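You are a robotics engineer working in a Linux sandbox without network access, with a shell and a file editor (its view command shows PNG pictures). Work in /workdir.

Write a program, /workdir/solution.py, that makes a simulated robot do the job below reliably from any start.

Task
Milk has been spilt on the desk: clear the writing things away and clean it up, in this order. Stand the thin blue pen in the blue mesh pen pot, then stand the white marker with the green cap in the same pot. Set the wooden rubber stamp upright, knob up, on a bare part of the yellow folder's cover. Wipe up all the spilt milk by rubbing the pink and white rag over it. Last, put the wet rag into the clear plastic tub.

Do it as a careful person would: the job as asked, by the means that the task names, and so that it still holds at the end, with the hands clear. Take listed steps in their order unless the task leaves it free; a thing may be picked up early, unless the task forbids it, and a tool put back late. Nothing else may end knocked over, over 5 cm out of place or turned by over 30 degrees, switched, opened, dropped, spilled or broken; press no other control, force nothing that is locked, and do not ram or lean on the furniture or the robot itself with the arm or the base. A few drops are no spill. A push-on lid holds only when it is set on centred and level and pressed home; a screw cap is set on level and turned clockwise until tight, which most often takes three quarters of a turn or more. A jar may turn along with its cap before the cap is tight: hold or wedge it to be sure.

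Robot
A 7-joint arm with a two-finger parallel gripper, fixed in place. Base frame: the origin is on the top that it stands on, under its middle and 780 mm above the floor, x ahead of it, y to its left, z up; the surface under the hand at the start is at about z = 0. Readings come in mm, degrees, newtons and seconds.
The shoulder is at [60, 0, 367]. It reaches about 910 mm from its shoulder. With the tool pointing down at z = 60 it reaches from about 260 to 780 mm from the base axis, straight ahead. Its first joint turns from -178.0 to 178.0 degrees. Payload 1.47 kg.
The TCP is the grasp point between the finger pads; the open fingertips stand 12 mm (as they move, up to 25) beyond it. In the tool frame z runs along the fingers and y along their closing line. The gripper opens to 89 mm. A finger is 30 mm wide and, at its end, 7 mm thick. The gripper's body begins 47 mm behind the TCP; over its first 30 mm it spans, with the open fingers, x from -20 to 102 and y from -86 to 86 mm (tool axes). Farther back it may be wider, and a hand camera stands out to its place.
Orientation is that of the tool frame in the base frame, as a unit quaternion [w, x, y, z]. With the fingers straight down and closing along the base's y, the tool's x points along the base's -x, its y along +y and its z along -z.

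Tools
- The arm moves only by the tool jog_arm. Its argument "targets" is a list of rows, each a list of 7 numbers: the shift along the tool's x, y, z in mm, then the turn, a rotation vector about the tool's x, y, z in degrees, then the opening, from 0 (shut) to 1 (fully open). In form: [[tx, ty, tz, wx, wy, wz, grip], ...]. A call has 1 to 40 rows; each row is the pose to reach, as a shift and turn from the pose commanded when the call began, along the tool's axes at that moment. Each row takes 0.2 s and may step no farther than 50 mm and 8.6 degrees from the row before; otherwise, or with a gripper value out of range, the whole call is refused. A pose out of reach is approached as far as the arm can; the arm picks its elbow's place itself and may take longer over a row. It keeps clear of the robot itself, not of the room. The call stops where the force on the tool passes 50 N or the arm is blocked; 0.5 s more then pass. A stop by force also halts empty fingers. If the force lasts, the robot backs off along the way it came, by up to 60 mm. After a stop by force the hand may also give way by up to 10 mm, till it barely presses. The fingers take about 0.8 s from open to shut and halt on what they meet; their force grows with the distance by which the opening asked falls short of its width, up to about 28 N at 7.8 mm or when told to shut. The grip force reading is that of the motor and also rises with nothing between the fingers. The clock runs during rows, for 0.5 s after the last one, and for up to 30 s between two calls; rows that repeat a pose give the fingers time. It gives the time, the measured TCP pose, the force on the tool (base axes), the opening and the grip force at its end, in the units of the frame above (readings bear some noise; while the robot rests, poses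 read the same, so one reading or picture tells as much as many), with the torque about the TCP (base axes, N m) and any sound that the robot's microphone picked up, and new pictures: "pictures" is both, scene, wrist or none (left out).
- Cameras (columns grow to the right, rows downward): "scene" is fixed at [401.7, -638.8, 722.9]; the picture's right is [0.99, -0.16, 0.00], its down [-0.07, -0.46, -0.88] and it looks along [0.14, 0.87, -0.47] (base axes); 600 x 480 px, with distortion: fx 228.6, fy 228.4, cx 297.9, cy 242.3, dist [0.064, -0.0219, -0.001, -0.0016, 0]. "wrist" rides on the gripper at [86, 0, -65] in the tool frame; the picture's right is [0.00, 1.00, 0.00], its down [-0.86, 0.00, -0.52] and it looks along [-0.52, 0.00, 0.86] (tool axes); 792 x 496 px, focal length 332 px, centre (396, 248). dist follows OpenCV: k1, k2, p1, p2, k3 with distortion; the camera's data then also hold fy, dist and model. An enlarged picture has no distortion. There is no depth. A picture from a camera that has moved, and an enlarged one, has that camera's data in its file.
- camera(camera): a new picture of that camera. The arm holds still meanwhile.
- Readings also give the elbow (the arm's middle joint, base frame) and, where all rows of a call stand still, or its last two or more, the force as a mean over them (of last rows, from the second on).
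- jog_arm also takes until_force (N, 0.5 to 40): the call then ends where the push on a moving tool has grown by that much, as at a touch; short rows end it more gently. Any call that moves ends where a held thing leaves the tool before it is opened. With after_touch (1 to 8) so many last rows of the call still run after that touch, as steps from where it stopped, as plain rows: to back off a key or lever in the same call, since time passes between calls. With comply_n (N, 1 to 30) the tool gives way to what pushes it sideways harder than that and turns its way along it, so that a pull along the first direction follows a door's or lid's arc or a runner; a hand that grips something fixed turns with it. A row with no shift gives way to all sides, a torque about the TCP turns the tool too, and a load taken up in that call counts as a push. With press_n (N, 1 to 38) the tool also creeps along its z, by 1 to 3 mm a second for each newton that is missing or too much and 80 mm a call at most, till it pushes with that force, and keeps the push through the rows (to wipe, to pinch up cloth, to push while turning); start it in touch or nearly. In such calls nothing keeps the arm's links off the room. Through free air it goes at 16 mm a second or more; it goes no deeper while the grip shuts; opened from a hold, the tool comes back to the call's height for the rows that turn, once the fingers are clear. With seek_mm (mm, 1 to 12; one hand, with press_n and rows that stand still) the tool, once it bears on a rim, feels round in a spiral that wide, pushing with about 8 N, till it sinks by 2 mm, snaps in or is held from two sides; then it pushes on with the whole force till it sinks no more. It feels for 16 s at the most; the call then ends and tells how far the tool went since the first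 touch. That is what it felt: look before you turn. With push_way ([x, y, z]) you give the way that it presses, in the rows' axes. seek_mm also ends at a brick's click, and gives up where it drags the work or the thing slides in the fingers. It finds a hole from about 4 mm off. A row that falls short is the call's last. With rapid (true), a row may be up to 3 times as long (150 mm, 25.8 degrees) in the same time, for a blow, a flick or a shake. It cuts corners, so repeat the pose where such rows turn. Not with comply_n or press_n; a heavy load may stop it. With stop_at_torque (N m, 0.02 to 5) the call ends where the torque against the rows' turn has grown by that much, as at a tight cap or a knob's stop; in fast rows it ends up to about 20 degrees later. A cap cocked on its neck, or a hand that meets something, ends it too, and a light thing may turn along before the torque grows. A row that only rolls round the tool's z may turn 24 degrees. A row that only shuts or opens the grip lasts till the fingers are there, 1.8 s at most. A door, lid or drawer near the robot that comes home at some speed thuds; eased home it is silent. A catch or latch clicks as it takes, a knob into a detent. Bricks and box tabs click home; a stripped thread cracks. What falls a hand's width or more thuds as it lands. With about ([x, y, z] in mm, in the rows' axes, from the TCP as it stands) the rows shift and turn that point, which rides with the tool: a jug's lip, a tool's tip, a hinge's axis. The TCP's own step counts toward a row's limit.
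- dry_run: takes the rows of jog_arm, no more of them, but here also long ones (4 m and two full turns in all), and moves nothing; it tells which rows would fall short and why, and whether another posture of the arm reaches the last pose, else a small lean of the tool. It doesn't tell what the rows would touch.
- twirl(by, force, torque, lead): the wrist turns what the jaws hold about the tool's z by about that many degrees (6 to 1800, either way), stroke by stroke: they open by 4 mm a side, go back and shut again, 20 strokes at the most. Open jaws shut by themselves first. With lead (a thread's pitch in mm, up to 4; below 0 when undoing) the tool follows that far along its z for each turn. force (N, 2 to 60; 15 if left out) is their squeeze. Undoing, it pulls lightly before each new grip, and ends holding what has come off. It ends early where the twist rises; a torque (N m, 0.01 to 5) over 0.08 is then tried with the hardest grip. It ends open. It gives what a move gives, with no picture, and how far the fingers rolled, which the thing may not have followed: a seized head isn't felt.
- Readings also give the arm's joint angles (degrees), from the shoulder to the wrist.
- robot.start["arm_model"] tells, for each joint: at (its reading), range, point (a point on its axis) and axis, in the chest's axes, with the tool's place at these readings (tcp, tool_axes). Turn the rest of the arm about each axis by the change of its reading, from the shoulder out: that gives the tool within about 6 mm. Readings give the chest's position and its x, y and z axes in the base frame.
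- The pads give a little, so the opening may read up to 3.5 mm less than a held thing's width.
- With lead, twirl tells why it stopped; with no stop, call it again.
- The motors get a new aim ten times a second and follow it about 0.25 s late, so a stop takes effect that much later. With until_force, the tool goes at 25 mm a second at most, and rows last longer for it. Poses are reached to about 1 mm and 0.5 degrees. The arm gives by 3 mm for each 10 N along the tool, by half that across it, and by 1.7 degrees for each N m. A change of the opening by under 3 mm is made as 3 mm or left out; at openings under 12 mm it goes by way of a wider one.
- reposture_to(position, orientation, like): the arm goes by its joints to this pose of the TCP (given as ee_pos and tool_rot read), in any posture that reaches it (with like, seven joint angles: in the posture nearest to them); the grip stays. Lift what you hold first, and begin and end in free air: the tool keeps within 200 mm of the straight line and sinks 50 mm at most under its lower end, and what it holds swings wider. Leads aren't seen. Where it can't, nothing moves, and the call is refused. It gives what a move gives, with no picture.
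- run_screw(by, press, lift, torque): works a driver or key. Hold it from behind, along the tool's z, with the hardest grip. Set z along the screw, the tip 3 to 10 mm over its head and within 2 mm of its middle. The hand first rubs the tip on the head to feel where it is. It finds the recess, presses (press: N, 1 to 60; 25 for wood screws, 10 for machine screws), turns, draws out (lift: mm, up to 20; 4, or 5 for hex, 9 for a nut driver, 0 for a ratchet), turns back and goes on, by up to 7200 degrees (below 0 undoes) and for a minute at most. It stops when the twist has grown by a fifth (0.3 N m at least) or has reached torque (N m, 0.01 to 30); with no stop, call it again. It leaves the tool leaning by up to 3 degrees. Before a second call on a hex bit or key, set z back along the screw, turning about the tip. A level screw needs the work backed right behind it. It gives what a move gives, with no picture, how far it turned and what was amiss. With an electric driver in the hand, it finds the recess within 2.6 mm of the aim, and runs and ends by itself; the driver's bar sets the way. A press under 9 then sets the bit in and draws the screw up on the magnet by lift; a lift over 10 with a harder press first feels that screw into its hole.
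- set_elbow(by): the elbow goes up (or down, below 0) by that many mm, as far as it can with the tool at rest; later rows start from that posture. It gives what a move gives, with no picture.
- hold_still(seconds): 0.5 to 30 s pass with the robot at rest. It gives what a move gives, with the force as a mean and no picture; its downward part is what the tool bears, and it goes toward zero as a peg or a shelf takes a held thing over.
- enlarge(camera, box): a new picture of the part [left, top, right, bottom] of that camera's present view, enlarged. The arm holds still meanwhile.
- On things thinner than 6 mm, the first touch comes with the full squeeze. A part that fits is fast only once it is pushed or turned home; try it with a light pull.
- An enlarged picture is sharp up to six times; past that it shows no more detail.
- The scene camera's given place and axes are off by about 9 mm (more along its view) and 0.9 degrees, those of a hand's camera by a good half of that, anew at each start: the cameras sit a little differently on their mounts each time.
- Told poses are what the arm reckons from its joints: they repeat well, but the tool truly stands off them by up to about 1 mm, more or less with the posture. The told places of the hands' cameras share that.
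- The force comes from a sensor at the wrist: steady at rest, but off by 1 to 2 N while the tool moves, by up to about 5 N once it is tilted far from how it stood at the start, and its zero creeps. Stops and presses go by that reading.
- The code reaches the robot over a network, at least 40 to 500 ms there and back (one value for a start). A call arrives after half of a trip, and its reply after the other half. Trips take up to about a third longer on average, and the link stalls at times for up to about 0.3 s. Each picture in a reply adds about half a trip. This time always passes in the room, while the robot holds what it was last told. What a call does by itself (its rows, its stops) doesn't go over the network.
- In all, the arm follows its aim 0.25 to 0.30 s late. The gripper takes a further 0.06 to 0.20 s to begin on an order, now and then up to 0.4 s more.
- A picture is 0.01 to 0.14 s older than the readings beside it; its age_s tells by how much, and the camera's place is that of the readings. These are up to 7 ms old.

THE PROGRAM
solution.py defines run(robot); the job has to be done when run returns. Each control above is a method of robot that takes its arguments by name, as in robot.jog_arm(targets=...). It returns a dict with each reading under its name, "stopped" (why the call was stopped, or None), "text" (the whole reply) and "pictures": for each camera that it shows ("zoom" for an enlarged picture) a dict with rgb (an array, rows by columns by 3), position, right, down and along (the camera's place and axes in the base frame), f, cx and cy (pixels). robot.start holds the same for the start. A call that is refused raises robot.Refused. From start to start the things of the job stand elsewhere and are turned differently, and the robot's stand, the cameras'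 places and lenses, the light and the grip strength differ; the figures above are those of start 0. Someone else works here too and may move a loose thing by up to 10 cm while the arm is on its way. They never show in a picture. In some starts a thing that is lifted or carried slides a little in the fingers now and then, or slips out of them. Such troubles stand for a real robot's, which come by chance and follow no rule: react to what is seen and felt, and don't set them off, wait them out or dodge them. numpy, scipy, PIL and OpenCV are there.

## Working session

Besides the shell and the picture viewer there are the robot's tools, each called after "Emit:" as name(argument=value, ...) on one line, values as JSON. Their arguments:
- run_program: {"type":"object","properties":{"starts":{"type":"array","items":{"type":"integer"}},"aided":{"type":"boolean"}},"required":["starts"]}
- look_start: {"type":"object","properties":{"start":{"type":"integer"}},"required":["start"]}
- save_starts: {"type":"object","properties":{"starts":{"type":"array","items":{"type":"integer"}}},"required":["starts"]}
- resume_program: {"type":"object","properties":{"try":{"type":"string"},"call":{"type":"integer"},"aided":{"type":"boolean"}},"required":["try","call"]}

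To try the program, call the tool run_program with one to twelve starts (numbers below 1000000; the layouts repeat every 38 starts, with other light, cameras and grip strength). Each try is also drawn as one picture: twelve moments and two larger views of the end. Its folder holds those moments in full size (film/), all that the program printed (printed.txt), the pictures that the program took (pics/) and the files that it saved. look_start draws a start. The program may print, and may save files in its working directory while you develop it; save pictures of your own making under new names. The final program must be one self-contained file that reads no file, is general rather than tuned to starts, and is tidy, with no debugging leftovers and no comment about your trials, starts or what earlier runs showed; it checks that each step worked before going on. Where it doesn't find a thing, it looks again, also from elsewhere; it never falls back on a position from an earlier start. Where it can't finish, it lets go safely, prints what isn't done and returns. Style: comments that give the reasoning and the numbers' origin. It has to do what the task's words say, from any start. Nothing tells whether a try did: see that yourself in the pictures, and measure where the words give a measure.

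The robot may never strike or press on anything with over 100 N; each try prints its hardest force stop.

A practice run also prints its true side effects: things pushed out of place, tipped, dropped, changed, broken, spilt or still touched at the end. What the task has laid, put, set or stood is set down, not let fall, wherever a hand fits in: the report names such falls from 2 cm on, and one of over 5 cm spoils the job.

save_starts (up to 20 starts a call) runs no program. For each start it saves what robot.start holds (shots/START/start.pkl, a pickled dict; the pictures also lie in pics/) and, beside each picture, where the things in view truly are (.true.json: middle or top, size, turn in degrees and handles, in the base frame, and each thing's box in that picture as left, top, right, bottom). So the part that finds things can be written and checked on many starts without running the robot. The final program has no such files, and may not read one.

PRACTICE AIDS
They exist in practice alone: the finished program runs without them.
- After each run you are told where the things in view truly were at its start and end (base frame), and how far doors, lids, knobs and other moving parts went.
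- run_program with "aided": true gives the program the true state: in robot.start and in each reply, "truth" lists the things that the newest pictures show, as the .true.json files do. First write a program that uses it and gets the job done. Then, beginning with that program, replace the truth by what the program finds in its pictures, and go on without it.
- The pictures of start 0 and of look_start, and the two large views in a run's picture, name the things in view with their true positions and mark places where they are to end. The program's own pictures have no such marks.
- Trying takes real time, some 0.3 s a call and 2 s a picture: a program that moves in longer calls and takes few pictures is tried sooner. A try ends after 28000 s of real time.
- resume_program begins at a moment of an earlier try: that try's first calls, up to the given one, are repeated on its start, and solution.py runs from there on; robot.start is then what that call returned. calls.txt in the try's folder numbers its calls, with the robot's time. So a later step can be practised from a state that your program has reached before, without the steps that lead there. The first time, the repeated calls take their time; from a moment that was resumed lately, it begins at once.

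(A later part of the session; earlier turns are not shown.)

Emit:
run_program(starts=[5062,5063,5064,5065,5066,5067,5068,5069,5070,5071])

```text
start 5062: the program ran to its end; ended at 462 s after 289 calls; force stops 0; side effects: none; picture: runs/051_start5062/film.png
truly, at the start (base frame, mm): pen middle [665.0, -95.0, 5.0], turned 0.0 degrees; pen pot middle [567.0, -13.0, 49.0], turned 10.0 degrees; marker pen middle [639.0, 17.0, 9.0], turned 92.0 degrees; rubber stamp middle [175.0, 91.0, 39.0], turned -118.0 degrees; yellow folder middle [553.0, 370.0, 25.0], turned 6.0 degrees; pink rag middle [817.0, 219.0, 8.0], its own corners [[751.0, 137.0, 1.0], [873.0, 185.0, 1.0], [892.0, 296.0, 5.0], [740.0, 297.0, 1.0]], 46% lying open; clear tub middle [450.0, 70.0, 30.0], turned 0.0 degrees; video lead middle [446.0, 307.0, 4.0]; top paper sheet middle [485.0, 339.0, 26.0], its own corners [[399.0, 224.0, 14.0], [594.0, 244.0, 16.0], [572.0, 454.0, 37.0], [377.0, 433.0, 35.0]], 100% lying open; bottom paper sheet middle [487.0, 338.0, 25.0], its own corners [[396.0, 226.0, 14.0], [592.0, 239.0, 15.0], [578.0, 450.0, 36.0], [382.0, 436.0, 35.0]], 100% lying open; middle paper sheet middle [485.0, 340.0, 26.0], its own corners [[402.0, 222.0, 14.0], [596.0, 248.0, 17.0], [567.0, 458.0, 37.0], [373.0, 431.0, 35.0]], 100% lying open; near lead plug middle [267.0, 259.0, 20.0], turned 125.0 degrees; crumpled plastic bag middle [262.0, 246.0, 4.0], its own corners [[159.0, 159.0, 7.0], [348.0, 169.0, 0.0], [366.0, 330.0, 1.0], [166.0, 328.0, 0.0]], 80% lying open; near power lead middle [246.0, 236.0, 6.0]; lower blue folder cover middle [562.0, 324.0, 16.0], turned to -0.0 degrees (shut 0.0, open 178.0); near video lead plug middle [319.0,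 337.0, 8.0], turned -98.0 degrees
truly, at the end (base frame, mm): pen middle [566.0, -19.0, 62.0], turned 98.0 degrees; pen pot middle [567.0, -13.0, 49.0], turned 11.0 degrees; marker pen middle [548.0, -35.0, 74.0], turned 117.0 degrees; rubber stamp middle [663.0, 317.0, 62.0], turned 25.0 degrees; yellow folder middle [553.0, 370.0, 25.0], turned 6.0 degrees; pink rag middle [457.0, 64.0, 22.0], its own corners [[432.0, 70.0, 11.0], [435.0, 30.0, 6.0], [492.0, 55.0, 5.0], [478.0, 74.0, 5.0]], 19% lying open; clear tub middle [450.0, 70.0, 30.0], turned 0.0 degrees; near power lead middle [246.0, 236.0, 6.0]; near lead plug middle [267.0, 259.0, 20.0], turned 125.0 degrees; crumpled plastic bag middle [262.0, 246.0, 4.0], its own corners [[159.0, 159.0, 7.0], [348.0, 169.0, 0.0], [366.0, 330.0, 1.0], [166.0, 328.0, 0.0]], 80% lying open; video lead middle [446.0, 307.0, 4.0]; near lead connector middle [232.0, 304.0, 9.0], turned -84.0 degrees; near video lead plug middle [319.0, 337.0, 8.0], turned -98.0 degrees; top paper sheet middle [485.0, 339.0, 26.0], its own corners [[399.0, 224.0, 14.0], [594.0, 244.0, 16.0], [572.0, 454.0, 37.0], [377.0, 433.0, 36.0]], 100% lying open; bottom paper sheet middle [487.0, 338.0, 25.0], its own corners [[396.0, 226.0, 14.0], [592.0, 239.0, 15.0], [578.0, 449.0, 36.0], [382.0, 436.0, 35.0]], 100% lying open; middle paper sheet middle [484.0, 340.0, 26.0], its own corners [[402.0, 222.0, 14.0], [596.0, 248.0, 17.0], [567.0, 458.0, 37.0], [373.0, 431.0, 35.0]], 100% lying open
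truly, parts that move: lower blue folder cover turns from 0 (shut) to 178 (open) degrees: -0 at the start, -0 to -0 on the way, -0 at the end; computer power button slides from 0 (shut) to 2 (open) mm: -0 at the start, -0 to -0 on the way, -0 at the end; upper blue folder cover turns from 0 (shut) to 178 (open) degrees: -0 at the start, -0 to -0 on the way, -0 at the end; yellow folder cover turns from 0 (shut) to 178 (open) degrees: -0 at the start, -0 to -0 on the way, -0 at the end; down key slides from 0 (shut) to 3 (open) mm: -0 at the start, -0 to -0 on the way, -0 at the end; up key slides from 0 (shut) to 3 (open) mm: -0 at the start, -0 to -0 on the way, -0 at the end; left key slides from 0 (shut) to 3 (open) mm: -0 at the start, -0 to -0 on the way, -0 at the end; right monitor screen turns from 0 (shut) to 16 (open) degrees: -0 at the start, -0 to -0 on the way, -0 at the end
Trying again: the marker is no longer where it was
The job is done.

start 5063: the program ran to its end; ended at 515 s after 273 calls; force stops 0; side effects: none; picture: runs/051_start5063/film.png
truly, at the start (base frame, mm): pen middle [594.0, -110.0, 5.0], turned 6.0 degrees; pen pot middle [641.0, -20.0, 49.0], turned -39.0 degrees; marker pen middle [664.0, 125.0, 9.0], turned 142.0 degrees; rubber stamp middle [227.0, 82.0, 39.0], turned -101.0 degrees; yellow folder middle [603.0, 370.0, 25.0], turned 6.0 degrees; pink rag middle [867.0, 219.0, 8.0], its own corners [[801.0, 137.0, 1.0], [923.0, 185.0, 1.0], [942.0, 296.0, 5.0], [790.0, 297.0, 1.0]], 46% lying open; clear tub middle [500.0, 70.0, 30.0], turned 0.0 degrees
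truly, at the end (base frame, mm): pen middle [651.0, -44.0, 74.0], turned 115.0 degrees; pen pot middle [641.0, -20.0, 49.0], turned -39.0 degrees; marker pen middle [652.0, -22.0, 68.0], turned 0.0 degrees; rubber stamp middle [712.0, 313.0, 61.0], turned 26.0 degrees; yellow folder middle [603.0, 370.0, 25.0], turned 6.0 degrees; pink rag middle [499.0, 56.0, 23.0], its own corners [[503.0, 18.0, 5.0], [521.0, 42.0, 5.0], [474.0, 79.0, 5.0], [479.0, 47.0, 5.0]], 13% lying open; clear tub middle [500.0, 70.0, 30.0], turned 0.0 degrees; near power lead middle [296.0, 236.0, 6.0]; near lead plug middle [317.0, 259.0, 20.0], turned 125.0 degrees; crumpled plastic bag middle [312.0, 246.0, 4.0], its own corners [[209.0, 159.0, 7.0], [398.0, 169.0, 0.0], [416.0, 330.0, 1.0], [216.0, 328.0, 0.0]], 80% lying open; near lead connector middle [282.0, 304.0, 9.0], turned -84.0 degrees; small bubble wrap scrap middle [255.0, 315.0, 18.0], its own corners [[240.0, 261.0, 10.0], [308.0, 296.0, 29.0], [269.0, 368.0, 7.0], [202.0, 331.0, 3.0]], 95% lying open; near video lead plug middle [369.0, 337.0, 8.0], turned -98.0 degrees; video lead middle [496.0, 307.0, 4.0]; far lead connector middle [401.0, 349.0, 9.0], turned -92.0 degrees; top paper sheet middle [536.0, 339.0, 26.0], its own corners [[449.0, 224.0, 14.0], [644.0, 244.0, 16.0], [622.0, 454.0, 37.0], [427.0, 433.0, 36.0]], 100% lying open
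truly, parts that move: computer power button slides from 0 (shut) to 2 (open) mm: -0 at the start, -0 to -0 on the way, -0 at the end; lower blue folder cover turns from 0 (shut) to 178 (open) degrees: -0 at the start, -0 to -0 on the way, -0 at the end; upper blue folder cover turns from 0 (shut) to 178 (open) degrees: -0 at the start, -0 to -0 on the way, -0 at the end; yellow folder cover turns from 0 (shut) to 178 (open) degrees: -0 at the start, -0 to -0 on the way, -0 at the end; left key slides from 0 (shut) to 3 (open) mm: -0 at the start, -0 to -0 on the way, -0 at the end; down key slides from 0 (shut) to 3 (open) mm: -0 at the start, -0 to -0 on the way, -0 at the end; right monitor screen turns from 0 (shut) to 16 (open) degrees: -0 at the start, -0 to -0 on the way, -0 at the end; right key slides from 0 (shut) to 3 (open) mm: -0 at the start, -0 to -0 on the way, -0 at the end
The job is done.

start 5064: the program ran to its end; ended at 434 s after 273 calls; force stops 0; side effects: none; picture: runs/051_start5064/film.png
truly, at the start (base frame, mm): pen middle [516.0, -602.0, 5.0], turned -22.0 degrees; pen pot middle [393.0, -408.0, 49.0], turned 31.0 degrees; marker pen middle [495.0, -328.0, 9.0], turned -96.0 degrees; rubber stamp middle [296.0, -380.0, 39.0], turned -142.0 degrees; yellow folder middle [653.0, -129.0, 25.0], turned -39.0 degrees; pink rag middle [732.0, -422.0, 8.0], its own corners [[628.0, -434.0, 1.0], [748.0, -486.0, 1.0], [840.0, -421.0, 5.0], [733.0, -313.0, 1.0]], 46% lying open; clear tub middle [368.0, -269.0, 30.0], turned -45.0 degrees; computer case middle [579.0, 191.0, 145.0], turned -50.0 degrees; small bubble wrap scrap middle [367.0, 78.0, 18.0], its own corners [[319.0, 51.0, 10.0], [391.0, 27.0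, 29.0], [415.0, 105.0, 7.0], [341.0, 127.0, 3.0]], 95% lying open; document wallet middle [707.0, 354.0, 474.0], turned -48.0 degrees; near video lead plug middle [464.0, 13.0, 8.0], turned -143.0 degrees; document wallet middle [710.0, 351.0, 482.0], turned -45.0 degrees; document wallet middle [713.0, 348.0, 490.0], turned -42.0 degrees; far lead connector middle [495.0, -2.0, 9.0], turned -137.0 degrees; near lead connector middle [379.0, 52.0, 9.0], turned -129.0 degrees; far lead plug middle [533.0, 74.0, 20.0], turned 105.0 degrees
truly, at the end (base frame, mm): pen middle [370.0, -419.0, 74.0], turned 24.0 degrees; pen pot middle [393.0, -408.0, 49.0], turned 31.0 degrees; marker pen middle [382.0, -406.0, 67.0], turned 175.0 degrees; rubber stamp middle [690.0, -251.0, 61.0], turned -157.0 degrees; yellow folder middle [653.0, -129.0, 25.0], turned -39.0 degrees; pink rag middle [358.0, -281.0, 23.0], its own corners [[341.0, -323.0, 8.0], [331.0, -308.0, 5.0], [349.0, -253.0, 5.0], [346.0, -249.0, 5.0]], 14% lying open; clear tub middle [368.0, -269.0, 30.0], turned -45.0 degrees; near power lead middle [341.0, -7.0, 6.0]; near lead plug middle [372.0, -6.0, 20.0], turned 80.0 degrees; crumpled plastic bag middle [359.0, -11.0, 4.0], its own corners [[225.0, 0.0, 7.0], [365.0, -126.0, 0.0], [492.0, -26.0, 1.0], [350.0, 114.0, 0.0]], 80% lying open; video lead middle [533.0, -98.0, 4.0]; near lead connector middle [379.0, 52.0, 9.0], turned -129.0 degrees; near video lead plug middle [464.0, 13.0, 8.0], turned -143.0 degrees; top paper sheet middle [583.0, -104.0, 26.0], its own corners [[440.0, -124.0, 14.0], [593.0, -247.0, 16.0], [725.0, -83.0, 37.0], [573.0, 40.0, 36.0]], 100% lying open; bottom paper sheet middle [583.0, -105.0, 25.0], its own corners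 [[440.0, -121.0, 14.0], [588.0, -249.0, 15.0], [726.0, -90.0, 36.0], [579.0, 39.0, 35.0]], 100% lying open; middle paper sheet middle [583.0, -102.0, 26.0], its own corners [[441.0, -127.0, 14.0], [597.0, -245.0, 17.0], [725.0, -77.0, 37.0], [569.0, 41.0, 35.0]], 100% lying open
truly, parts that move: computer power button slides from 0 (shut) to 2 (open) mm: -0 at the start, -0 to -0 on the way, -0 at the end; lower blue folder cover turns from 0 (shut) to 178 (open) degrees: -0 at the start, -0 to -0 on the way, -0 at the end; upper blue folder cover turns from 0 (shut) to 178 (open) degrees: -0 at the start, -0 to -0 on the way, -0 at the end; yellow folder cover turns from 0 (shut) to 178 (open) degrees: -0 at the start, -0 to -0 on the way, -0 at the end; right key slides from 0 (shut) to 3 (open) mm: -0 at the start, -0 to -0 on the way, -0 at the end; down key slides from 0 (shut) to 3 (open) mm: -0 at the start, -0 to -0 on the way, -0 at the end; left key slides from 0 (shut) to 3 (open) mm: -0 at the start, -0 to -0 on the way, -0 at the end; right monitor screen turns from 0 (shut) to 16 (open) degrees: -0 at the start, -0 to -0 on the way, -0 at the end
The job is done.

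start 5065: the program ran to its end; ended at 388 s after 253 calls; force stops 0; side effects: none; picture: runs/051_start5065/film.png
truly, at the start (base frame, mm): pen middle [664.0, -119.0, 5.0], turned -8.0 degrees; pen pot middle [523.0, -95.0, 49.0], turned -176.0 degrees; marker pen middle [626.0, 48.0, 9.0], turned -32.0 degrees; rubber stamp middle [205.0, 108.0, 39.0], turned -23.0 degrees; yellow folder middle [553.0, 370.0, 25.0], turned 6.0 degrees; pink rag middle [817.0, 219.0, 8.0], its own corners [[751.0, 137.0, 1.0], [873.0, 185.0, 1.0], [892.0, 296.0, 5.0], [740.0, 297.0, 1.0]], 46% lying open; clear tub middle [364.0, -45.0, 30.0], turned 156.0 degrees; computer case middle [275.0, 544.0, 145.0], turned -5.0 degrees; near video lead plug middle [319.0, 337.0, 8.0], turned -98.0 degrees; small bubble wrap scrap middle [205.0, 315.0, 18.0], its own corners [[190.0, 261.0, 10.0], [258.0, 296.0, 29.0], [219.0, 368.0, 7.0], [152.0, 331.0, 3.0]], 95% lying open; near lead plug middle [267.0, 259.0, 20.0], turned 125.0 degrees; near lead connector middle [232.0, 304.0, 9.0], turned -84.0 degrees; far lead connector middle [351.0, 349.0, 9.0], turned -92.0 degrees; crumpled plastic bag middle [262.0, 246.0, 4.0], its own corners [[159.0, 159.0, 7.0], [348.0, 169.0, 0.0], [366.0, 330.0, 1.0], [166.0, 328.0, 0.0]], 80% lying open; near power lead middle [246.0, 236.0, 6.0]; far power lead middle [304.0, 420.0, 6.0]
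truly, at the end (base frame, mm): pen middle [526.0, -100.0, 62.0], turned 114.0 degrees; pen pot middle [523.0, -95.0, 49.0], turned -176.0 degrees; marker pen middle [543.0, -85.0, 72.0], turned -116.0 degrees; rubber stamp middle [672.0, 321.0, 62.0], turned 103.0 degrees; yellow folder middle [553.0, 370.0, 25.0], turned 6.0 degrees; pink rag middle [362.0, -47.0, 19.0], its own corners [[354.0, -32.0, 5.0], [320.0, -71.0, 5.0], [391.0, -67.0, 5.0], [410.0, -42.0, 5.0]], 19% lying open; clear tub middle [364.0, -45.0, 30.0], turned 156.0 degrees; near power lead middle [246.0, 236.0, 6.0]; near lead plug middle [267.0, 259.0, 20.0], turned 125.0 degrees; crumpled plastic bag middle [262.0, 246.0, 4.0], its own corners [[159.0, 159.0, 7.0], [348.0, 169.0, 0.0], [366.0, 330.0, 1.0], [166.0, 328.0, 0.0]], 80% lying open; video lead middle [446.0, 307.0, 4.0]; near lead connector middle [232.0, 304.0, 9.0], turned -84.0 degrees; near video lead plug middle [319.0, 337.0, 8.0], turned -98.0 degrees; top paper sheet middle [485.0, 339.0, 26.0], its own corners [[399.0, 224.0, 14.0], [594.0, 244.0, 16.0], [572.0, 454.0, 37.0], [377.0, 433.0, 35.0]], 100% lying open; bottom paper sheet middle [487.0, 338.0, 25.0], its own corners [[396.0, 226.0, 14.0], [592.0, 239.0, 15.0], [578.0, 449.0, 36.0], [382.0, 436.0, 35.0]], 100% lying open; middle paper sheet middle [485.0, 340.0, 26.0], its own corners [[402.0, 222.0, 14.0], [596.0, 248.0, 17.0], [567.0, 458.0, 37.0], [373.0, 431.0, 35.0]], 100% lying open
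truly, parts that move: computer power button slides from 0 (shut) to 2 (open) mm: -0 at the start, -0 to -0 on the way, -0 at the end; lower blue folder cover turns from 0 (shut) to 178 (open) degrees: -0 at the start, -0 to -0 on the way, -0 at the end; upper blue folder cover turns from 0 (shut) to 178 (open) degrees: -0 at the start, -0 to -0 on the way, -0 at the end; yellow folder cover turns from 0 (shut) to 178 (open) degrees: -0 at the start, -0 to -0 on the way, -0 at the end; number pad zero key slides from 0 (shut) to 3 (open) mm: -0 at the start, -0 to -0 on the way, -0 at the end; left key slides from 0 (shut) to 3 (open) mm: -0 at the start, -0 to -0 on the way, -0 at the end; down key slides from 0 (shut) to 3 (open) mm: -0 at the start, -0 to -0 on the way, -0 at the end; right monitor screen turns from 0 (shut) to 16 (open) degrees: -0 at the start, -0 to -0 on the way, -0 at the end
The job is done.

start 5066: the program ran to its end; ended at 542 s after 362 calls; force stops 0; side effects: none; picture: runs/051_start5066/film.png
truly, at the start (base frame, mm): pen middle [843.0, -79.0, 5.0], turned 14.0 degrees; pen pot middle [679.0, 15.0, 49.0], turned -65.0 degrees; marker pen middle [656.0, 133.0, 9.0], turned -150.0 degrees; rubber stamp middle [376.0, 13.0, 39.0], turned 99.0 degrees; yellow folder middle [603.0, 370.0, 25.0], turned 6.0 degrees; pink rag middle [867.0, 219.0, 8.0], its own corners [[801.0, 137.0, 1.0], [923.0, 185.0, 1.0], [942.0, 296.0, 5.0], [790.0, 297.0, 1.0]], 46% lying open; clear tub middle [500.0, 70.0, 30.0], turned 0.0 degrees
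truly, at the end (base frame, mm): pen middle [679.0, -1.0, 68.0], turned 104.0 degrees; pen pot middle [679.0, 15.0, 49.0], turned -65.0 degrees; marker pen middle [668.0, 14.0, 66.0], turned -112.0 degrees; rubber stamp middle [703.0, 307.0, 61.0], turned 114.0 degrees; yellow folder middle [603.0, 370.0, 25.0], turned 6.0 degrees; pink rag middle [502.0, 62.0, 20.0], its own corners [[506.0, 10.0, 5.0], [515.0, 47.0, 5.0], [484.0, 79.0, 5.0], [469.0, 57.0, 5.0]], 15% lying open; clear tub middle [500.0, 70.0, 30.0], turned 0.0 degrees; near power lead middle [296.0, 236.0, 6.0]; near lead plug middle [317.0, 259.0, 20.0], turned 125.0 degrees; crumpled plastic bag middle [312.0, 246.0, 4.0], its own corners [[209.0, 159.0, 7.0], [398.0, 169.0, 0.0], [416.0, 330.0, 1.0], [216.0, 328.0, 0.0]], 80% lying open; near lead connector middle [282.0, 304.0, 9.0], turned -84.0 degrees; small bubble wrap scrap middle [255.0, 315.0, 18.0], its own corners [[240.0, 261.0, 10.0], [308.0, 296.0, 29.0], [269.0, 368.0, 7.0], [202.0, 331.0, 3.0]], 95% lying open; near video lead plug middle [369.0, 337.0, 8.0], turned -98.0 degrees; video lead middle [496.0, 307.0, 4.0]; far lead connector middle [401.0, 349.0, 9.0], turned -92.0 degrees; top paper sheet middle [536.0, 339.0, 26.0], its own corners [[449.0, 224.0, 14.0], [644.0, 244.0, 16.0], [622.0, 454.0, 37.0], [427.0, 433.0, 35.0]], 100% lying open
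truly, parts that move: computer power button slides from 0 (shut) to 2 (open) mm: -0 at the start, -0 to -0 on the way, -0 at the end; lower blue folder cover turns from 0 (shut) to 178 (open) degrees: -0 at the start, -0 to -0 on the way, -0 at the end; upper blue folder cover turns from 0 (shut) to 178 (open) degrees: -0 at the start, -0 to -0 on the way, -0 at the end; yellow folder cover turns from 0 (shut) to 178 (open) degrees: -0 at the start, -0 to -0 on the way, -0 at the end; down key slides from 0 (shut) to 3 (open) mm: -0 at the start, -0 to -0 on the way, -0 at the end; right key slides from 0 (shut) to 3 (open) mm: -0 at the start, -0 to -0 on the way, -0 at the end; left key slides from 0 (shut) to 3 (open) mm: -0 at the start, -0 to -0 on the way, -0 at the end; right ctrl key slides from 0 (shut) to 3 (open) mm: 0 at the start, 0 to 0 on the way, 0 at the end
The job is done.

start 5067: the program ran to its end; ended at 527 s after 270 calls; force stops 0; side effects: none; picture: runs/051_start5067/film.png
truly, at the start (base frame, mm): pen middle [759.0, -83.0, 5.0], turned 62.0 degrees; pen pot middle [605.0, 15.0, 49.0], turned 17.0 degrees; marker pen middle [591.0, 130.0, 9.0], turned 27.0 degrees; rubber stamp middle [240.0, -99.0, 39.0], turned 160.0 degrees; yellow folder middle [603.0, 370.0, 25.0], turned 6.0 degrees; pink rag middle [867.0, 219.0, 8.0], its own corners [[801.0, 137.0, 1.0], [923.0, 185.0, 1.0], [942.0, 296.0, 5.0], [790.0, 297.0, 1.0]], 46% lying open; clear tub middle [398.0, 71.0, 30.0], turned 103.0 degrees
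truly, at the end (base frame, mm): pen middle [607.0, 5.0, 62.0], turned 153.0 degrees; pen pot middle [605.0, 15.0, 49.0], turned 17.0 degrees; marker pen middle [620.0, 18.0, 68.0], turned -39.0 degrees; rubber stamp middle [698.0, 318.0, 62.0], turned 81.0 degrees; yellow folder middle [603.0, 370.0, 25.0], turned 6.0 degrees; pink rag middle [416.0, 88.0, 23.0], its own corners [[412.0, 117.0, 12.0], [384.0, 99.0, 5.0], [422.0, 58.0, 5.0], [465.0, 57.0, 5.0]], 15% lying open; clear tub middle [398.0, 71.0, 30.0], turned 103.0 degrees; near power lead middle [296.0, 236.0, 6.0]; near lead plug middle [317.0, 259.0, 20.0], turned 125.0 degrees; crumpled plastic bag middle [312.0, 246.0, 4.0], its own corners [[209.0, 159.0, 7.0], [398.0, 169.0, 0.0], [416.0, 330.0, 1.0], [216.0, 328.0, 0.0]], 80% lying open; near lead connector middle [282.0, 304.0, 9.0], turned -84.0 degrees; small bubble wrap scrap middle [255.0, 315.0, 18.0], its own corners [[240.0, 261.0, 10.0], [308.0, 296.0, 29.0], [269.0, 368.0, 7.0], [202.0, 331.0, 3.0]], 95% lying open; near video lead plug middle [369.0, 337.0, 8.0], turned -98.0 degrees; video lead middle [496.0, 307.0, 4.0]; far lead connector middle [401.0, 349.0, 9.0], turned -92.0 degrees; top paper sheet middle [536.0, 339.0, 26.0], its own corners [[449.0, 224.0, 14.0], [644.0, 244.0, 16.0], [622.0, 454.0, 37.0], [427.0, 433.0, 36.0]], 100% lying open
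truly, parts that move: computer power button slides from 0 (shut) to 2 (open) mm: -0 at the start, -0 to -0 on the way, -0 at the end; lower blue folder cover turns from 0 (shut) to 178 (open) degrees: -0 at the start, -0 to -0 on the way, -0 at the end; upper blue folder cover turns from 0 (shut) to 178 (open) degrees: -0 at the start, -0 to -0 on the way, -0 at the end; yellow folder cover turns from 0 (shut) to 178 (open) degrees: -0 at the start, -0 to -0 on the way, -0 at the end; up key slides from 0 (shut) to 3 (open) mm: -0 at the start, -0 to -0 on the way, -0 at the end; right key slides from 0 (shut) to 3 (open) mm: -0 at the start, -0 to -0 on the way, -0 at the end; left key slides from 0 (shut) to 3 (open) mm: -0 at the start, -0 to -0 on the way, -0 at the end; down key slides from 0 (shut) to 3 (open) mm: -0 at the start, -0 to -0 on the way, -0 at the end
The job is done.

start 5068: the program ran to its end; ended at 387 s after 272 calls; force stops 0; side effects: none; picture: runs/051_start5068/film.png
truly, at the start (base frame, mm): pen middle [759.0, -103.0, 5.0], turned 13.0 degrees; pen pot middle [583.0, -53.0, 49.0], turned 30.0 degrees; marker pen middle [638.0, 123.0, 9.0], turned -145.0 degrees; rubber stamp middle [333.0, 17.0, 39.0], turned -107.0 degrees; yellow folder middle [603.0, 370.0, 25.0], turned 6.0 degrees; pink rag middle [867.0, 219.0, 8.0], its own corners [[801.0, 137.0, 1.0], [923.0, 185.0, 1.0], [942.0, 296.0, 5.0], [790.0, 297.0, 1.0]], 46% lying open; clear tub middle [451.0, 29.0, 30.0], turned -177.0 degrees
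truly, at the end (base frame, mm): pen middle [569.0, -72.0, 73.0], turned 40.0 degrees; pen pot middle [583.0, -53.0, 49.0], turned 30.0 degrees; marker pen middle [582.0, -63.0, 67.0], turned -92.0 degrees; rubber stamp middle [701.0, 308.0, 61.0], turned -117.0 degrees; yellow folder middle [603.0, 370.0, 25.0], turned 6.0 degrees; pink rag middle [451.0, 21.0, 19.0], its own corners [[499.0, -15.0, 5.0], [488.0, 46.0, 8.0], [417.0, 50.0, 5.0], [431.0, -1.0, 5.0]], 20% lying open; clear tub middle [451.0, 29.0, 30.0], turned -177.0 degrees; near power lead middle [296.0, 236.0, 6.0]; near lead plug middle [317.0, 259.0, 20.0], turned 125.0 degrees; crumpled plastic bag middle [312.0, 246.0, 4.0], its own corners [[209.0, 159.0, 7.0], [398.0, 169.0, 0.0], [416.0, 330.0, 1.0], [216.0, 328.0, 0.0]], 80% lying open; near lead connector middle [282.0, 304.0, 9.0], turned -84.0 degrees; small bubble wrap scrap middle [255.0, 315.0, 18.0], its own corners [[240.0, 261.0, 10.0], [308.0, 296.0, 29.0], [269.0, 368.0, 7.0], [202.0, 331.0, 3.0]], 95% lying open; near video lead plug middle [369.0, 337.0, 8.0], turned -98.0 degrees; video lead middle [496.0, 307.0, 4.0]; far lead connector middle [401.0, 349.0, 9.0], turned -92.0 degrees; top paper sheet middle [535.0, 339.0, 26.0], its own corners [[449.0, 224.0, 14.0], [644.0, 244.0, 16.0], [622.0, 454.0, 37.0], [427.0, 433.0, 35.0]], 100% lying open
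truly, parts that move: computer power button slides from 0 (shut) to 2 (open) mm: -0 at the start, -0 to -0 on the way, -0 at the end; lower blue folder cover turns from 0 (shut) to 178 (open) degrees: -0 at the start, -0 to -0 on the way, -0 at the end; upper blue folder cover turns from 0 (shut) to 178 (open) degrees: -0 at the start, -0 to -0 on the way, -0 at the end; yellow folder cover turns from 0 (shut) to 178 (open) degrees: -0 at the start, -0 to -0 on the way, -0 at the end; left key slides from 0 (shut) to 3 (open) mm: -0 at the start, -0 to -0 on the way, -0 at the end; down key slides from 0 (shut) to 3 (open) mm: -0 at the start, -0 to -0 on the way, -0 at the end; right ctrl key slides from 0 (shut) to 3 (open) mm: 0 at the start, 0 to 0 on the way, 0 at the end; right shift key slides from 0 (shut) to 3 (open) mm: -0 at the start, -0 to -0 on the way, -0 at the end
The job is done.

start 5069: the program ran to its end; ended at 419 s after 256 calls; force stops 0; side effects: none; picture: runs/051_start5069/film.png
truly, at the start (base frame, mm): pen middle [738.0, -109.0, 5.0], turned -20.0 degrees; pen pot middle [597.0, 0.0, 49.0], turned -172.0 degrees; marker pen middle [580.0, 75.0, 9.0], turned 175.0 degrees; rubber stamp middle [369.0, -62.0, 39.0], turned -57.0 degrees; yellow folder middle [553.0, 370.0, 25.0], turned 6.0 degrees; pink rag middle [817.0, 219.0, 8.0], its own corners [[751.0, 137.0, 1.0], [873.0, 185.0, 1.0], [892.0, 296.0, 5.0], [740.0, 297.0, 1.0]], 46% lying open; clear tub middle [396.0, 76.0, 30.0], turned -84.0 degrees; computer case middle [275.0, 544.0, 145.0], turned -5.0 degrees; far lead connector middle [351.0, 349.0, 9.0], turned -92.0 degrees; far lead plug middle [325.0, 429.0, 20.0], turned 150.0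 degrees; middle paper sheet middle [485.0, 340.0, 26.0], its own corners [[402.0, 222.0, 14.0], [596.0, 248.0, 17.0], [567.0, 458.0, 37.0], [373.0, 431.0, 35.0]], 100% lying open; top paper sheet middle [485.0, 339.0, 26.0], its own corners [[399.0, 224.0, 14.0], [594.0, 244.0, 16.0], [572.0, 454.0, 37.0], [377.0, 433.0, 35.0]], 100% lying open; near video lead plug middle [319.0, 337.0, 8.0], turned -98.0 degrees; bottom paper sheet middle [487.0, 338.0, 25.0], its own corners [[396.0, 226.0, 14.0], [592.0, 239.0, 15.0], [578.0, 450.0, 36.0], [382.0, 436.0, 35.0]], 100% lying open; far power lead middle [304.0, 420.0, 6.0]; document wallet middle [250.0, 750.0, 474.0], turned -3.0 degrees
truly, at the end (base frame, mm): pen middle [598.0, -19.0, 69.0], turned 111.0 degrees; pen pot middle [597.0, 0.0, 49.0], turned -172.0 degrees; marker pen middle [589.0, -4.0, 65.0], turned -105.0 degrees; rubber stamp middle [678.0, 322.0, 62.0], turned 33.0 degrees; yellow folder middle [553.0, 370.0, 25.0], turned 6.0 degrees; pink rag middle [392.0, 79.0, 21.0], its own corners [[378.0, 63.0, 7.0], [414.0, 55.0, 5.0], [412.0, 97.0, 5.0], [394.0, 111.0, 13.0]], 16% lying open; clear tub middle [396.0, 76.0, 30.0], turned -84.0 degrees; near power lead middle [246.0, 236.0, 6.0]; near lead plug middle [267.0, 259.0, 20.0], turned 125.0 degrees; crumpled plastic bag middle [262.0, 246.0, 4.0], its own corners [[159.0, 159.0, 7.0], [348.0, 169.0, 0.0], [366.0, 330.0, 1.0], [166.0, 328.0, 0.0]], 80% lying open; video lead middle [446.0, 307.0, 4.0]; near lead connector middle [232.0, 304.0, 9.0], turned -84.0 degrees; near video lead plug middle [319.0, 337.0, 8.0], turned -98.0 degrees; top paper sheet middle [486.0, 339.0, 26.0], its own corners [[399.0, 224.0, 14.0], [594.0, 244.0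, 16.0], [572.0, 454.0, 37.0], [377.0, 433.0, 35.0]], 100% lying open; bottom paper sheet middle [487.0, 338.0, 25.0], its own corners [[396.0, 226.0, 14.0], [592.0, 239.0, 15.0], [578.0, 449.0, 36.0], [382.0, 436.0, 35.0]], 100% lying open; middle paper sheet middle [485.0, 340.0, 26.0], its own corners [[402.0, 222.0, 14.0], [596.0, 248.0, 17.0], [567.0, 457.0, 37.0], [373.0, 431.0, 35.0]], 100% lying open
truly, parts that move: right monitor screen turns from 0 (shut) to 16 (open) degrees: -0 at the start, -0 to -0 on the way, -0 at the end; computer power button slides from 0 (shut) to 2 (open) mm: -0 at the start, -0 to -0 on the way, -0 at the end; lower blue folder cover turns from 0 (shut) to 178 (open) degrees: -0 at the start, -0 to -0 on the way, -0 at the end; upper blue folder cover turns from 0 (shut) to 178 (open) degrees: -0 at the start, -0 to -0 on the way, -0 at the end; yellow folder cover turns from 0 (shut) to 178 (open) degrees: -0 at the start, -0 to -0 on the way, -0 at the end; number pad zero key slides from 0 (shut) to 3 (open) mm: -0 at the start, -0 to -0 on the way, -0 at the end; left key slides from 0 (shut) to 3 (open) mm: -0 at the start, -0 to -0 on the way, -0 at the end; down key slides from 0 (shut) to 3 (open) mm: -0 at the start, -0 to -0 on the way, -0 at the end
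The job is done.

start 5070: the program ran to its end; ended at 473 s after 268 calls; force stops 0; side effects: none; picture: runs/051_start5070/film.png
truly, at the start (base frame, mm): pen middle [702.0, -39.0, 5.0], turned 11.0 degrees; pen pot middle [491.0, -77.0, 49.0], turned 20.0 degrees; marker pen middle [625.0, 134.0, 9.0], turned -22.0 degrees; rubber stamp middle [198.0, 29.0, 39.0], turned 30.0 degrees; yellow folder middle [553.0, 370.0, 25.0], turned 6.0 degrees; pink rag middle [817.0, 219.0, 8.0], its own corners [[751.0, 137.0, 1.0], [873.0, 185.0, 1.0], [892.0, 296.0, 5.0], [740.0, 297.0, 1.0]], 46% lying open; clear tub middle [450.0, 70.0, 30.0], turned 0.0 degrees; near lead plug middle [267.0, 259.0, 20.0], turned 125.0 degrees; near power lead middle [246.0, 236.0, 6.0]; crumpled plastic bag middle [262.0, 246.0, 4.0], its own corners [[159.0, 159.0, 7.0], [348.0, 169.0, 0.0], [366.0, 330.0, 1.0], [166.0, 328.0, 0.0]], 80% lying open; video lead middle [446.0, 307.0, 4.0]; top paper sheet middle [485.0, 339.0, 26.0], its own corners [[399.0, 224.0, 14.0], [594.0, 244.0, 16.0], [572.0, 454.0, 37.0], [377.0, 433.0, 35.0]], 100% lying open; middle paper sheet middle [485.0, 340.0, 26.0], its own corners [[402.0, 222.0, 14.0], [596.0, 248.0, 17.0], [567.0, 458.0, 37.0], [373.0, 431.0, 35.0]], 100% lying open; bottom paper sheet middle [487.0, 338.0, 25.0], its own corners [[396.0, 226.0, 14.0], [592.0, 239.0, 15.0], [578.0, 450.0, 36.0], [382.0, 436.0, 35.0]], 100% lying open; near video lead plug middle [319.0, 337.0, 8.0], turned -98.0 degrees; near lead connector middle [232.0, 304.0, 9.0], turned -84.0 degrees
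truly, at the end (base frame, mm): pen middle [495.0, -101.0, 72.0], turned 125.0 degrees; pen pot middle [491.0, -77.0, 49.0], turned 20.0 degrees; marker pen middle [499.0, -70.0, 72.0], turned -106.0 degrees; rubber stamp middle [674.0, 319.0, 62.0], turned -173.0 degrees; yellow folder middle [553.0, 370.0, 25.0], turned 6.0 degrees; pink rag middle [453.0, 69.0, 21.0], its own corners [[457.0, 120.0, 5.0], [450.0, 27.0, 5.0], [446.0, 66.0, 5.0], [478.0, 78.0, 11.0]], 22% lying open; clear tub middle [450.0, 70.0, 30.0], turned 0.0 degrees; near lead plug middle [267.0, 259.0, 20.0], turned 125.0 degrees; crumpled plastic bag middle [262.0, 246.0, 4.0], its own corners [[159.0, 159.0, 7.0], [348.0, 169.0, 0.0], [366.0, 330.0, 1.0], [166.0, 328.0, 0.0]], 80% lying open; near power lead middle [246.0, 236.0, 6.0]; video lead middle [446.0, 307.0, 4.0]; top paper sheet middle [486.0, 339.0, 26.0], its own corners [[399.0, 224.0, 14.0], [594.0, 244.0, 16.0], [572.0, 454.0, 37.0], [377.0, 433.0, 36.0]], 100% lying open; bottom paper sheet middle [487.0, 338.0, 25.0], its own corners [[396.0, 226.0, 14.0], [592.0, 239.0, 15.0], [578.0, 449.0, 36.0], [382.0, 436.0, 35.0]], 100% lying open; middle paper sheet middle [485.0, 340.0, 26.0], its own corners [[402.0, 222.0, 14.0], [596.0, 248.0, 17.0], [567.0, 458.0, 37.0], [373.0, 431.0, 35.0]], 100% lying open; near video lead plug middle [319.0, 337.0, 8.0], turned -98.0 degrees; lower blue folder cover middle [562.0, 324.0, 16.0], turned to -0.0 degrees (shut 0.0, open 178.0)
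truly, parts that move: computer power button slides from 0 (shut) to 2 (open) mm: -0 at the start, -0 to -0 on the way, -0 at the end; lower blue folder cover turns from 0 (shut) to 178 (open) degrees: -0 at the start, -0 to -0 on the way, -0 at the end; upper blue folder cover turns from 0 (shut) to 178 (open) degrees: -0 at the start, -0 to -0 on the way, -0 at the end; yellow folder cover turns from 0 (shut) to 178 (open) degrees: -0 at the start, -0 to -0 on the way, -0 at the end; left key slides from 0 (shut) to 3 (open) mm: -0 at the start, -0 to -0 on the way, -0 at the end; down key slides from 0 (shut) to 3 (open) mm: -0 at the start, -0 to -0 on the way, -0 at the end; right monitor screen turns from 0 (shut) to 16 (open) degrees: -0 at the start, -0 to -0 on the way, -0 at the end; right key slides from 0 (shut) to 3 (open) mm: -0 at the start, -0 to -0 on the way, -0 at the end
The job is done.

start 5071: the program ran to its end; ended at 471 s after 317 calls; force stops 0; side effects: none; picture: runs/051_start5071/film.png
truly, at the start (base frame, mm): pen middle [710.0, -85.0, 5.0], turned -174.0 degrees; pen pot middle [606.0, -8.0, 49.0], turned -90.0 degrees; marker pen middle [612.0, 72.0, 9.0], turned -167.0 degrees; rubber stamp middle [229.0, 1.0, 39.0], turned 122.0 degrees; yellow folder middle [553.0, 370.0, 25.0], turned 6.0 degrees; pink rag middle [817.0, 219.0, 8.0], its own corners [[751.0, 137.0, 1.0], [873.0, 185.0, 1.0], [892.0, 296.0, 5.0], [740.0, 297.0, 1.0]], 46% lying open; clear tub middle [426.0, 49.0, 30.0], turned -10.0 degrees; top paper sheet middle [485.0, 339.0, 26.0], its own corners [[399.0, 224.0, 14.0], [594.0, 244.0, 16.0], [572.0, 454.0, 37.0], [377.0, 433.0, 35.0]], 100% lying open; middle paper sheet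 middle [485.0, 340.0, 26.0], its own corners [[402.0, 222.0, 14.0], [596.0, 248.0, 17.0], [567.0, 458.0, 37.0], [373.0, 431.0, 35.0]], 100% lying open; bottom paper sheet middle [487.0, 338.0, 25.0], its own corners [[396.0, 226.0, 14.0], [592.0, 239.0, 15.0], [578.0, 450.0, 36.0], [382.0, 436.0, 35.0]], 100% lying open; video lead middle [446.0, 307.0, 4.0]; near video lead plug middle [319.0, 337.0, 8.0], turned -98.0 degrees; near lead plug middle [267.0, 259.0, 20.0], turned 125.0 degrees; far lead connector middle [351.0, 349.0, 9.0], turned -92.0 degrees; computer case middle [275.0, 544.0, 145.0], turned -5.0 degrees; crumpled plastic bag middle [262.0, 246.0, 4.0], its own corners [[159.0, 159.0, 7.0], [348.0, 169.0, 0.0], [366.0, 330.0, 1.0], [166.0, 328.0, 0.0]], 80% lying open
truly, at the end (base frame, mm): pen middle [604.0, -33.0, 74.0], turned -104.0 degrees; pen pot middle [606.0, -8.0, 49.0], turned -89.0 degrees; marker pen middle [614.0, -18.0, 68.0], turned 104.0 degrees; rubber stamp middle [671.0, 320.0, 62.0], turned -57.0 degrees; yellow folder middle [553.0, 370.0, 25.0], turned 6.0 degrees; pink rag middle [433.0, 44.0, 22.0], its own corners [[467.0, 7.0, 8.0], [424.0, 41.0, 5.0], [435.0, 60.0, 5.0], [400.0, 47.0, 5.0]], 15% lying open; clear tub middle [426.0, 49.0, 30.0], turned -10.0 degrees; near power lead middle [246.0, 236.0, 6.0]; near lead plug middle [267.0, 259.0, 20.0], turned 125.0 degrees; crumpled plastic bag middle [262.0, 246.0, 4.0], its own corners [[159.0, 159.0, 7.0], [348.0, 169.0, 0.0], [366.0, 330.0, 1.0], [166.0, 328.0, 0.0]], 80% lying open; video lead middle [446.0, 307.0, 4.0]; near lead connector middle [232.0, 304.0, 9.0], turned -84.0 degrees; near video lead plug middle [319.0, 337.0, 8.0], turned -98.0 degrees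; top paper sheet middle [486.0, 339.0, 26.0], its own corners [[399.0, 224.0, 14.0], [594.0, 244.0, 16.0], [572.0, 454.0, 37.0], [377.0, 433.0, 36.0]], 100% lying open; bottom paper sheet middle [487.0, 338.0, 25.0], its own corners [[396.0, 226.0, 14.0], [592.0, 239.0, 15.0], [578.0, 449.0, 36.0], [382.0, 436.0, 35.0]], 100% lying open; middle paper sheet middle [485.0, 340.0, 26.0], its own corners [[402.0, 222.0, 14.0], [596.0, 248.0, 17.0], [567.0, 458.0, 37.0], [373.0, 431.0, 35.0]], 100% lying open
truly, parts that move: computer power button slides from 0 (shut) to 2 (open) mm: -0 at the start, -0 to -0 on the way, -0 at the end; lower blue folder cover turns from 0 (shut) to 178 (open) degrees: -0 at the start, -0 to -0 on the way, -0 at the end; upper blue folder cover turns from 0 (shut) to 178 (open) degrees: -0 at the start, -0 to -0 on the way, -0 at the end; yellow folder cover turns from 0 (shut) to 178 (open) degrees: -0 at the start, -0 to -0 on the way, -0 at the end; right key slides from 0 (shut) to 3 (open) mm: -0 at the start, -0 to -0 on the way, -0 at the end; number pad zero key slides from 0 (shut) to 3 (open) mm: -0 at the start, -0 to -0 on the way, -0 at the end; down key slides from 0 (shut) to 3 (open) mm: -0 at the start, -0 to -0 on the way, -0 at the end; number pad dot key slides from 0 (shut) to 3 (open) mm: -0 at the start, -0 to -0 on the way, -0 at the end
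Trying again: the pen is no longer where it was
Trying again: the arm was stopped: stopped in row 7: the held thing left the tool; the commanded pose is now the measured one
The job is done.
```

```bash
cd /workdir; python dev/endcheck.py '051_*'; cat dev/endcheck.py | head -30
```

```text
# for add-on-free runs: milk before/after (top views), and the stamp, pot and tub in the last survey
import sys; sys.path.insert(0,'dev')
from t_plan import *
def pic(f):
    d=json.load(open(f)); d['rgb']=cv2.imread(f[:-5]+'.png')[...,::-1].copy(); return View({k:(np.array(v) if isinstance(v,list) else v) for k,v in d.items()})
ims=[];names=[]
for run in sorted(sum([glob.glob('runs/'+a) for a in sys.argv[1:]],[])):
    n=int(run.split('start')[1]); T=layout(n%38); f=T['yellow folder']; D=turn(UP,f['yaw']-6); F=level(f['centre'])
    W=sorted(glob.glob(run+'/pics/*wrist.json')); first=[pic(x) for x in W[1:9]]; last=[pic(x) for x in W[-int(os.environ.get("LAST",6)):]]
    def top(V,c,half,z=0):
        ch=Chart(c,half,2*half/239); P=c*[1,1,0]+(ch.points-level(c))@D.T+z*UP
        V=[v for v in V if v.sample(np.ones(v.rgb.shape[:2],np.float32),P).mean()>.97] or V
        v=min(V,key=lambda v:length(v.place-c)+3*length(level(v.place-c)))
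        return v.sample(v.rgb,P)[::-1][:240,:240]
    milk=F+D@[200,-322,0]
    ims+=[top(first,milk,125),top(last,milk,125),top(last,F+D@[110,-40,0],110,22),top(last,np.array(T['clear tub']['centre'],float),125,30)]
    names+=[f'{n} before',f'{n} after',f'{n} stamp',f'{n} tub']
mont([np.ascontiguousarray(i[...,::-1]) for i in ims],8,'/workdir/tmp/b.png',names)
```

View /workdir/tmp/b.png

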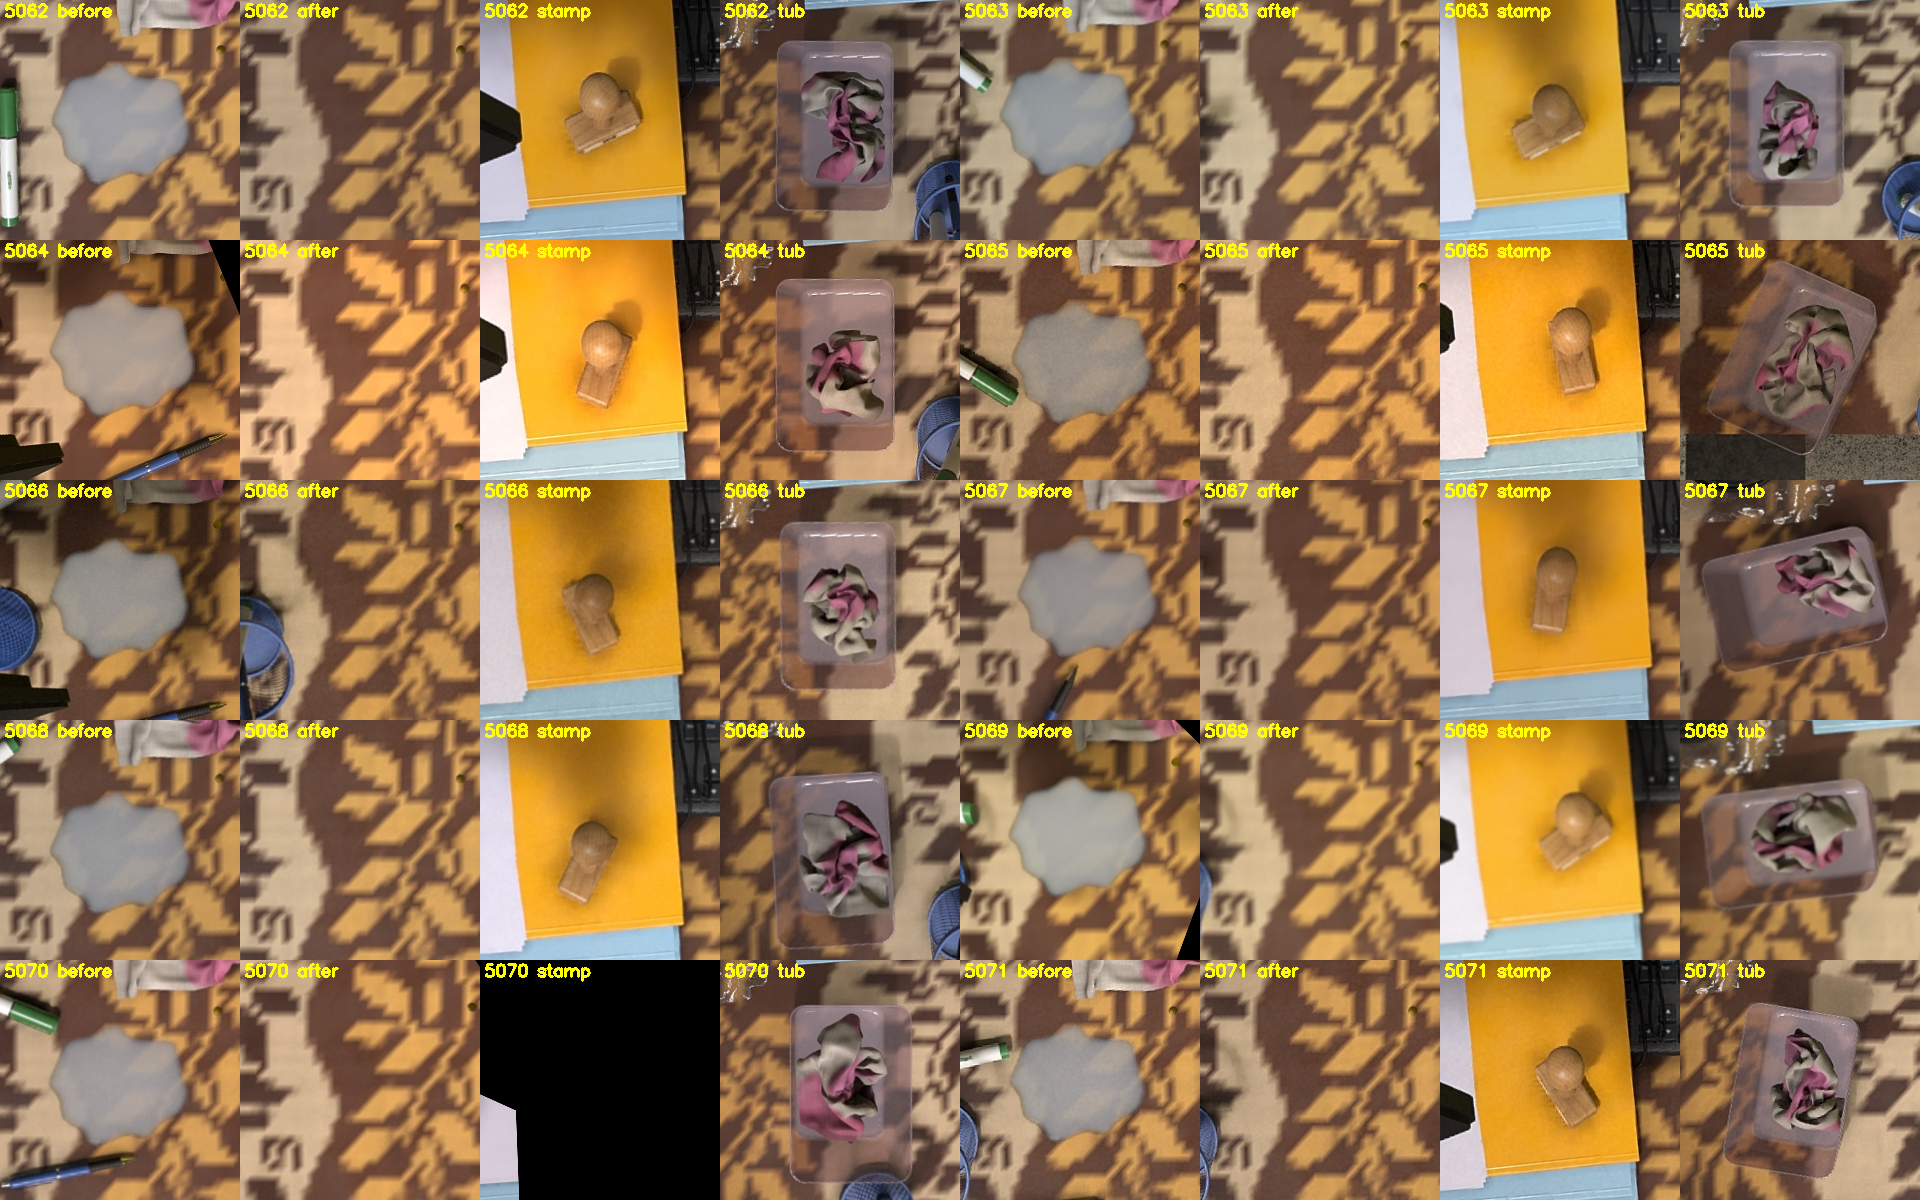

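```bash
cd /workdir && LAST=9 python dev/endcheck.py '051_start5070'; tail -22 runs/051_start5070/calls.txt | tr '\n' ';'; python - <<'EOF'
import cv2
im=cv2.imread('/workdir/tmp/b.png'); cv2.imwrite('/workdir/tmp/b.png',im[:240,:960])
EOF
```

```text
247 442.4 s camera;248 446.4 s reposture_to;249 446.6 s camera;250 448.4 s reposture_to;251 448.7 s camera;252 449.2 s enlarge;253 453.3 s reposture_to;254 453.6 s camera;255 457.7 s reposture_to;256 458.0 s camera;257 458.5 s enlarge;258 460.7 s reposture_to;259 461.0 s camera;260 463.1 s reposture_to;261 463.4 s camera;262 463.9 s enlarge;263 466.6 s reposture_to;264 467.0 s camera;265 468.9 s reposture_to;266 469.2 s camera;267 472.4 s reposture_to;268 472.8 s camera;
```

View /workdir/tmp/b.png

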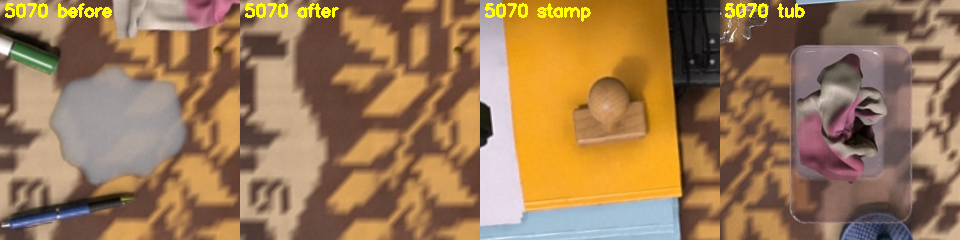

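```bash
cd /workdir; md5sum solution.py bak/solution_v7.py
```

```text
e38e23add5f5064d7e0a296aa4741978  solution.py
e38e23add5f5064d7e0a296aa4741978  bak/solution_v7.py
```

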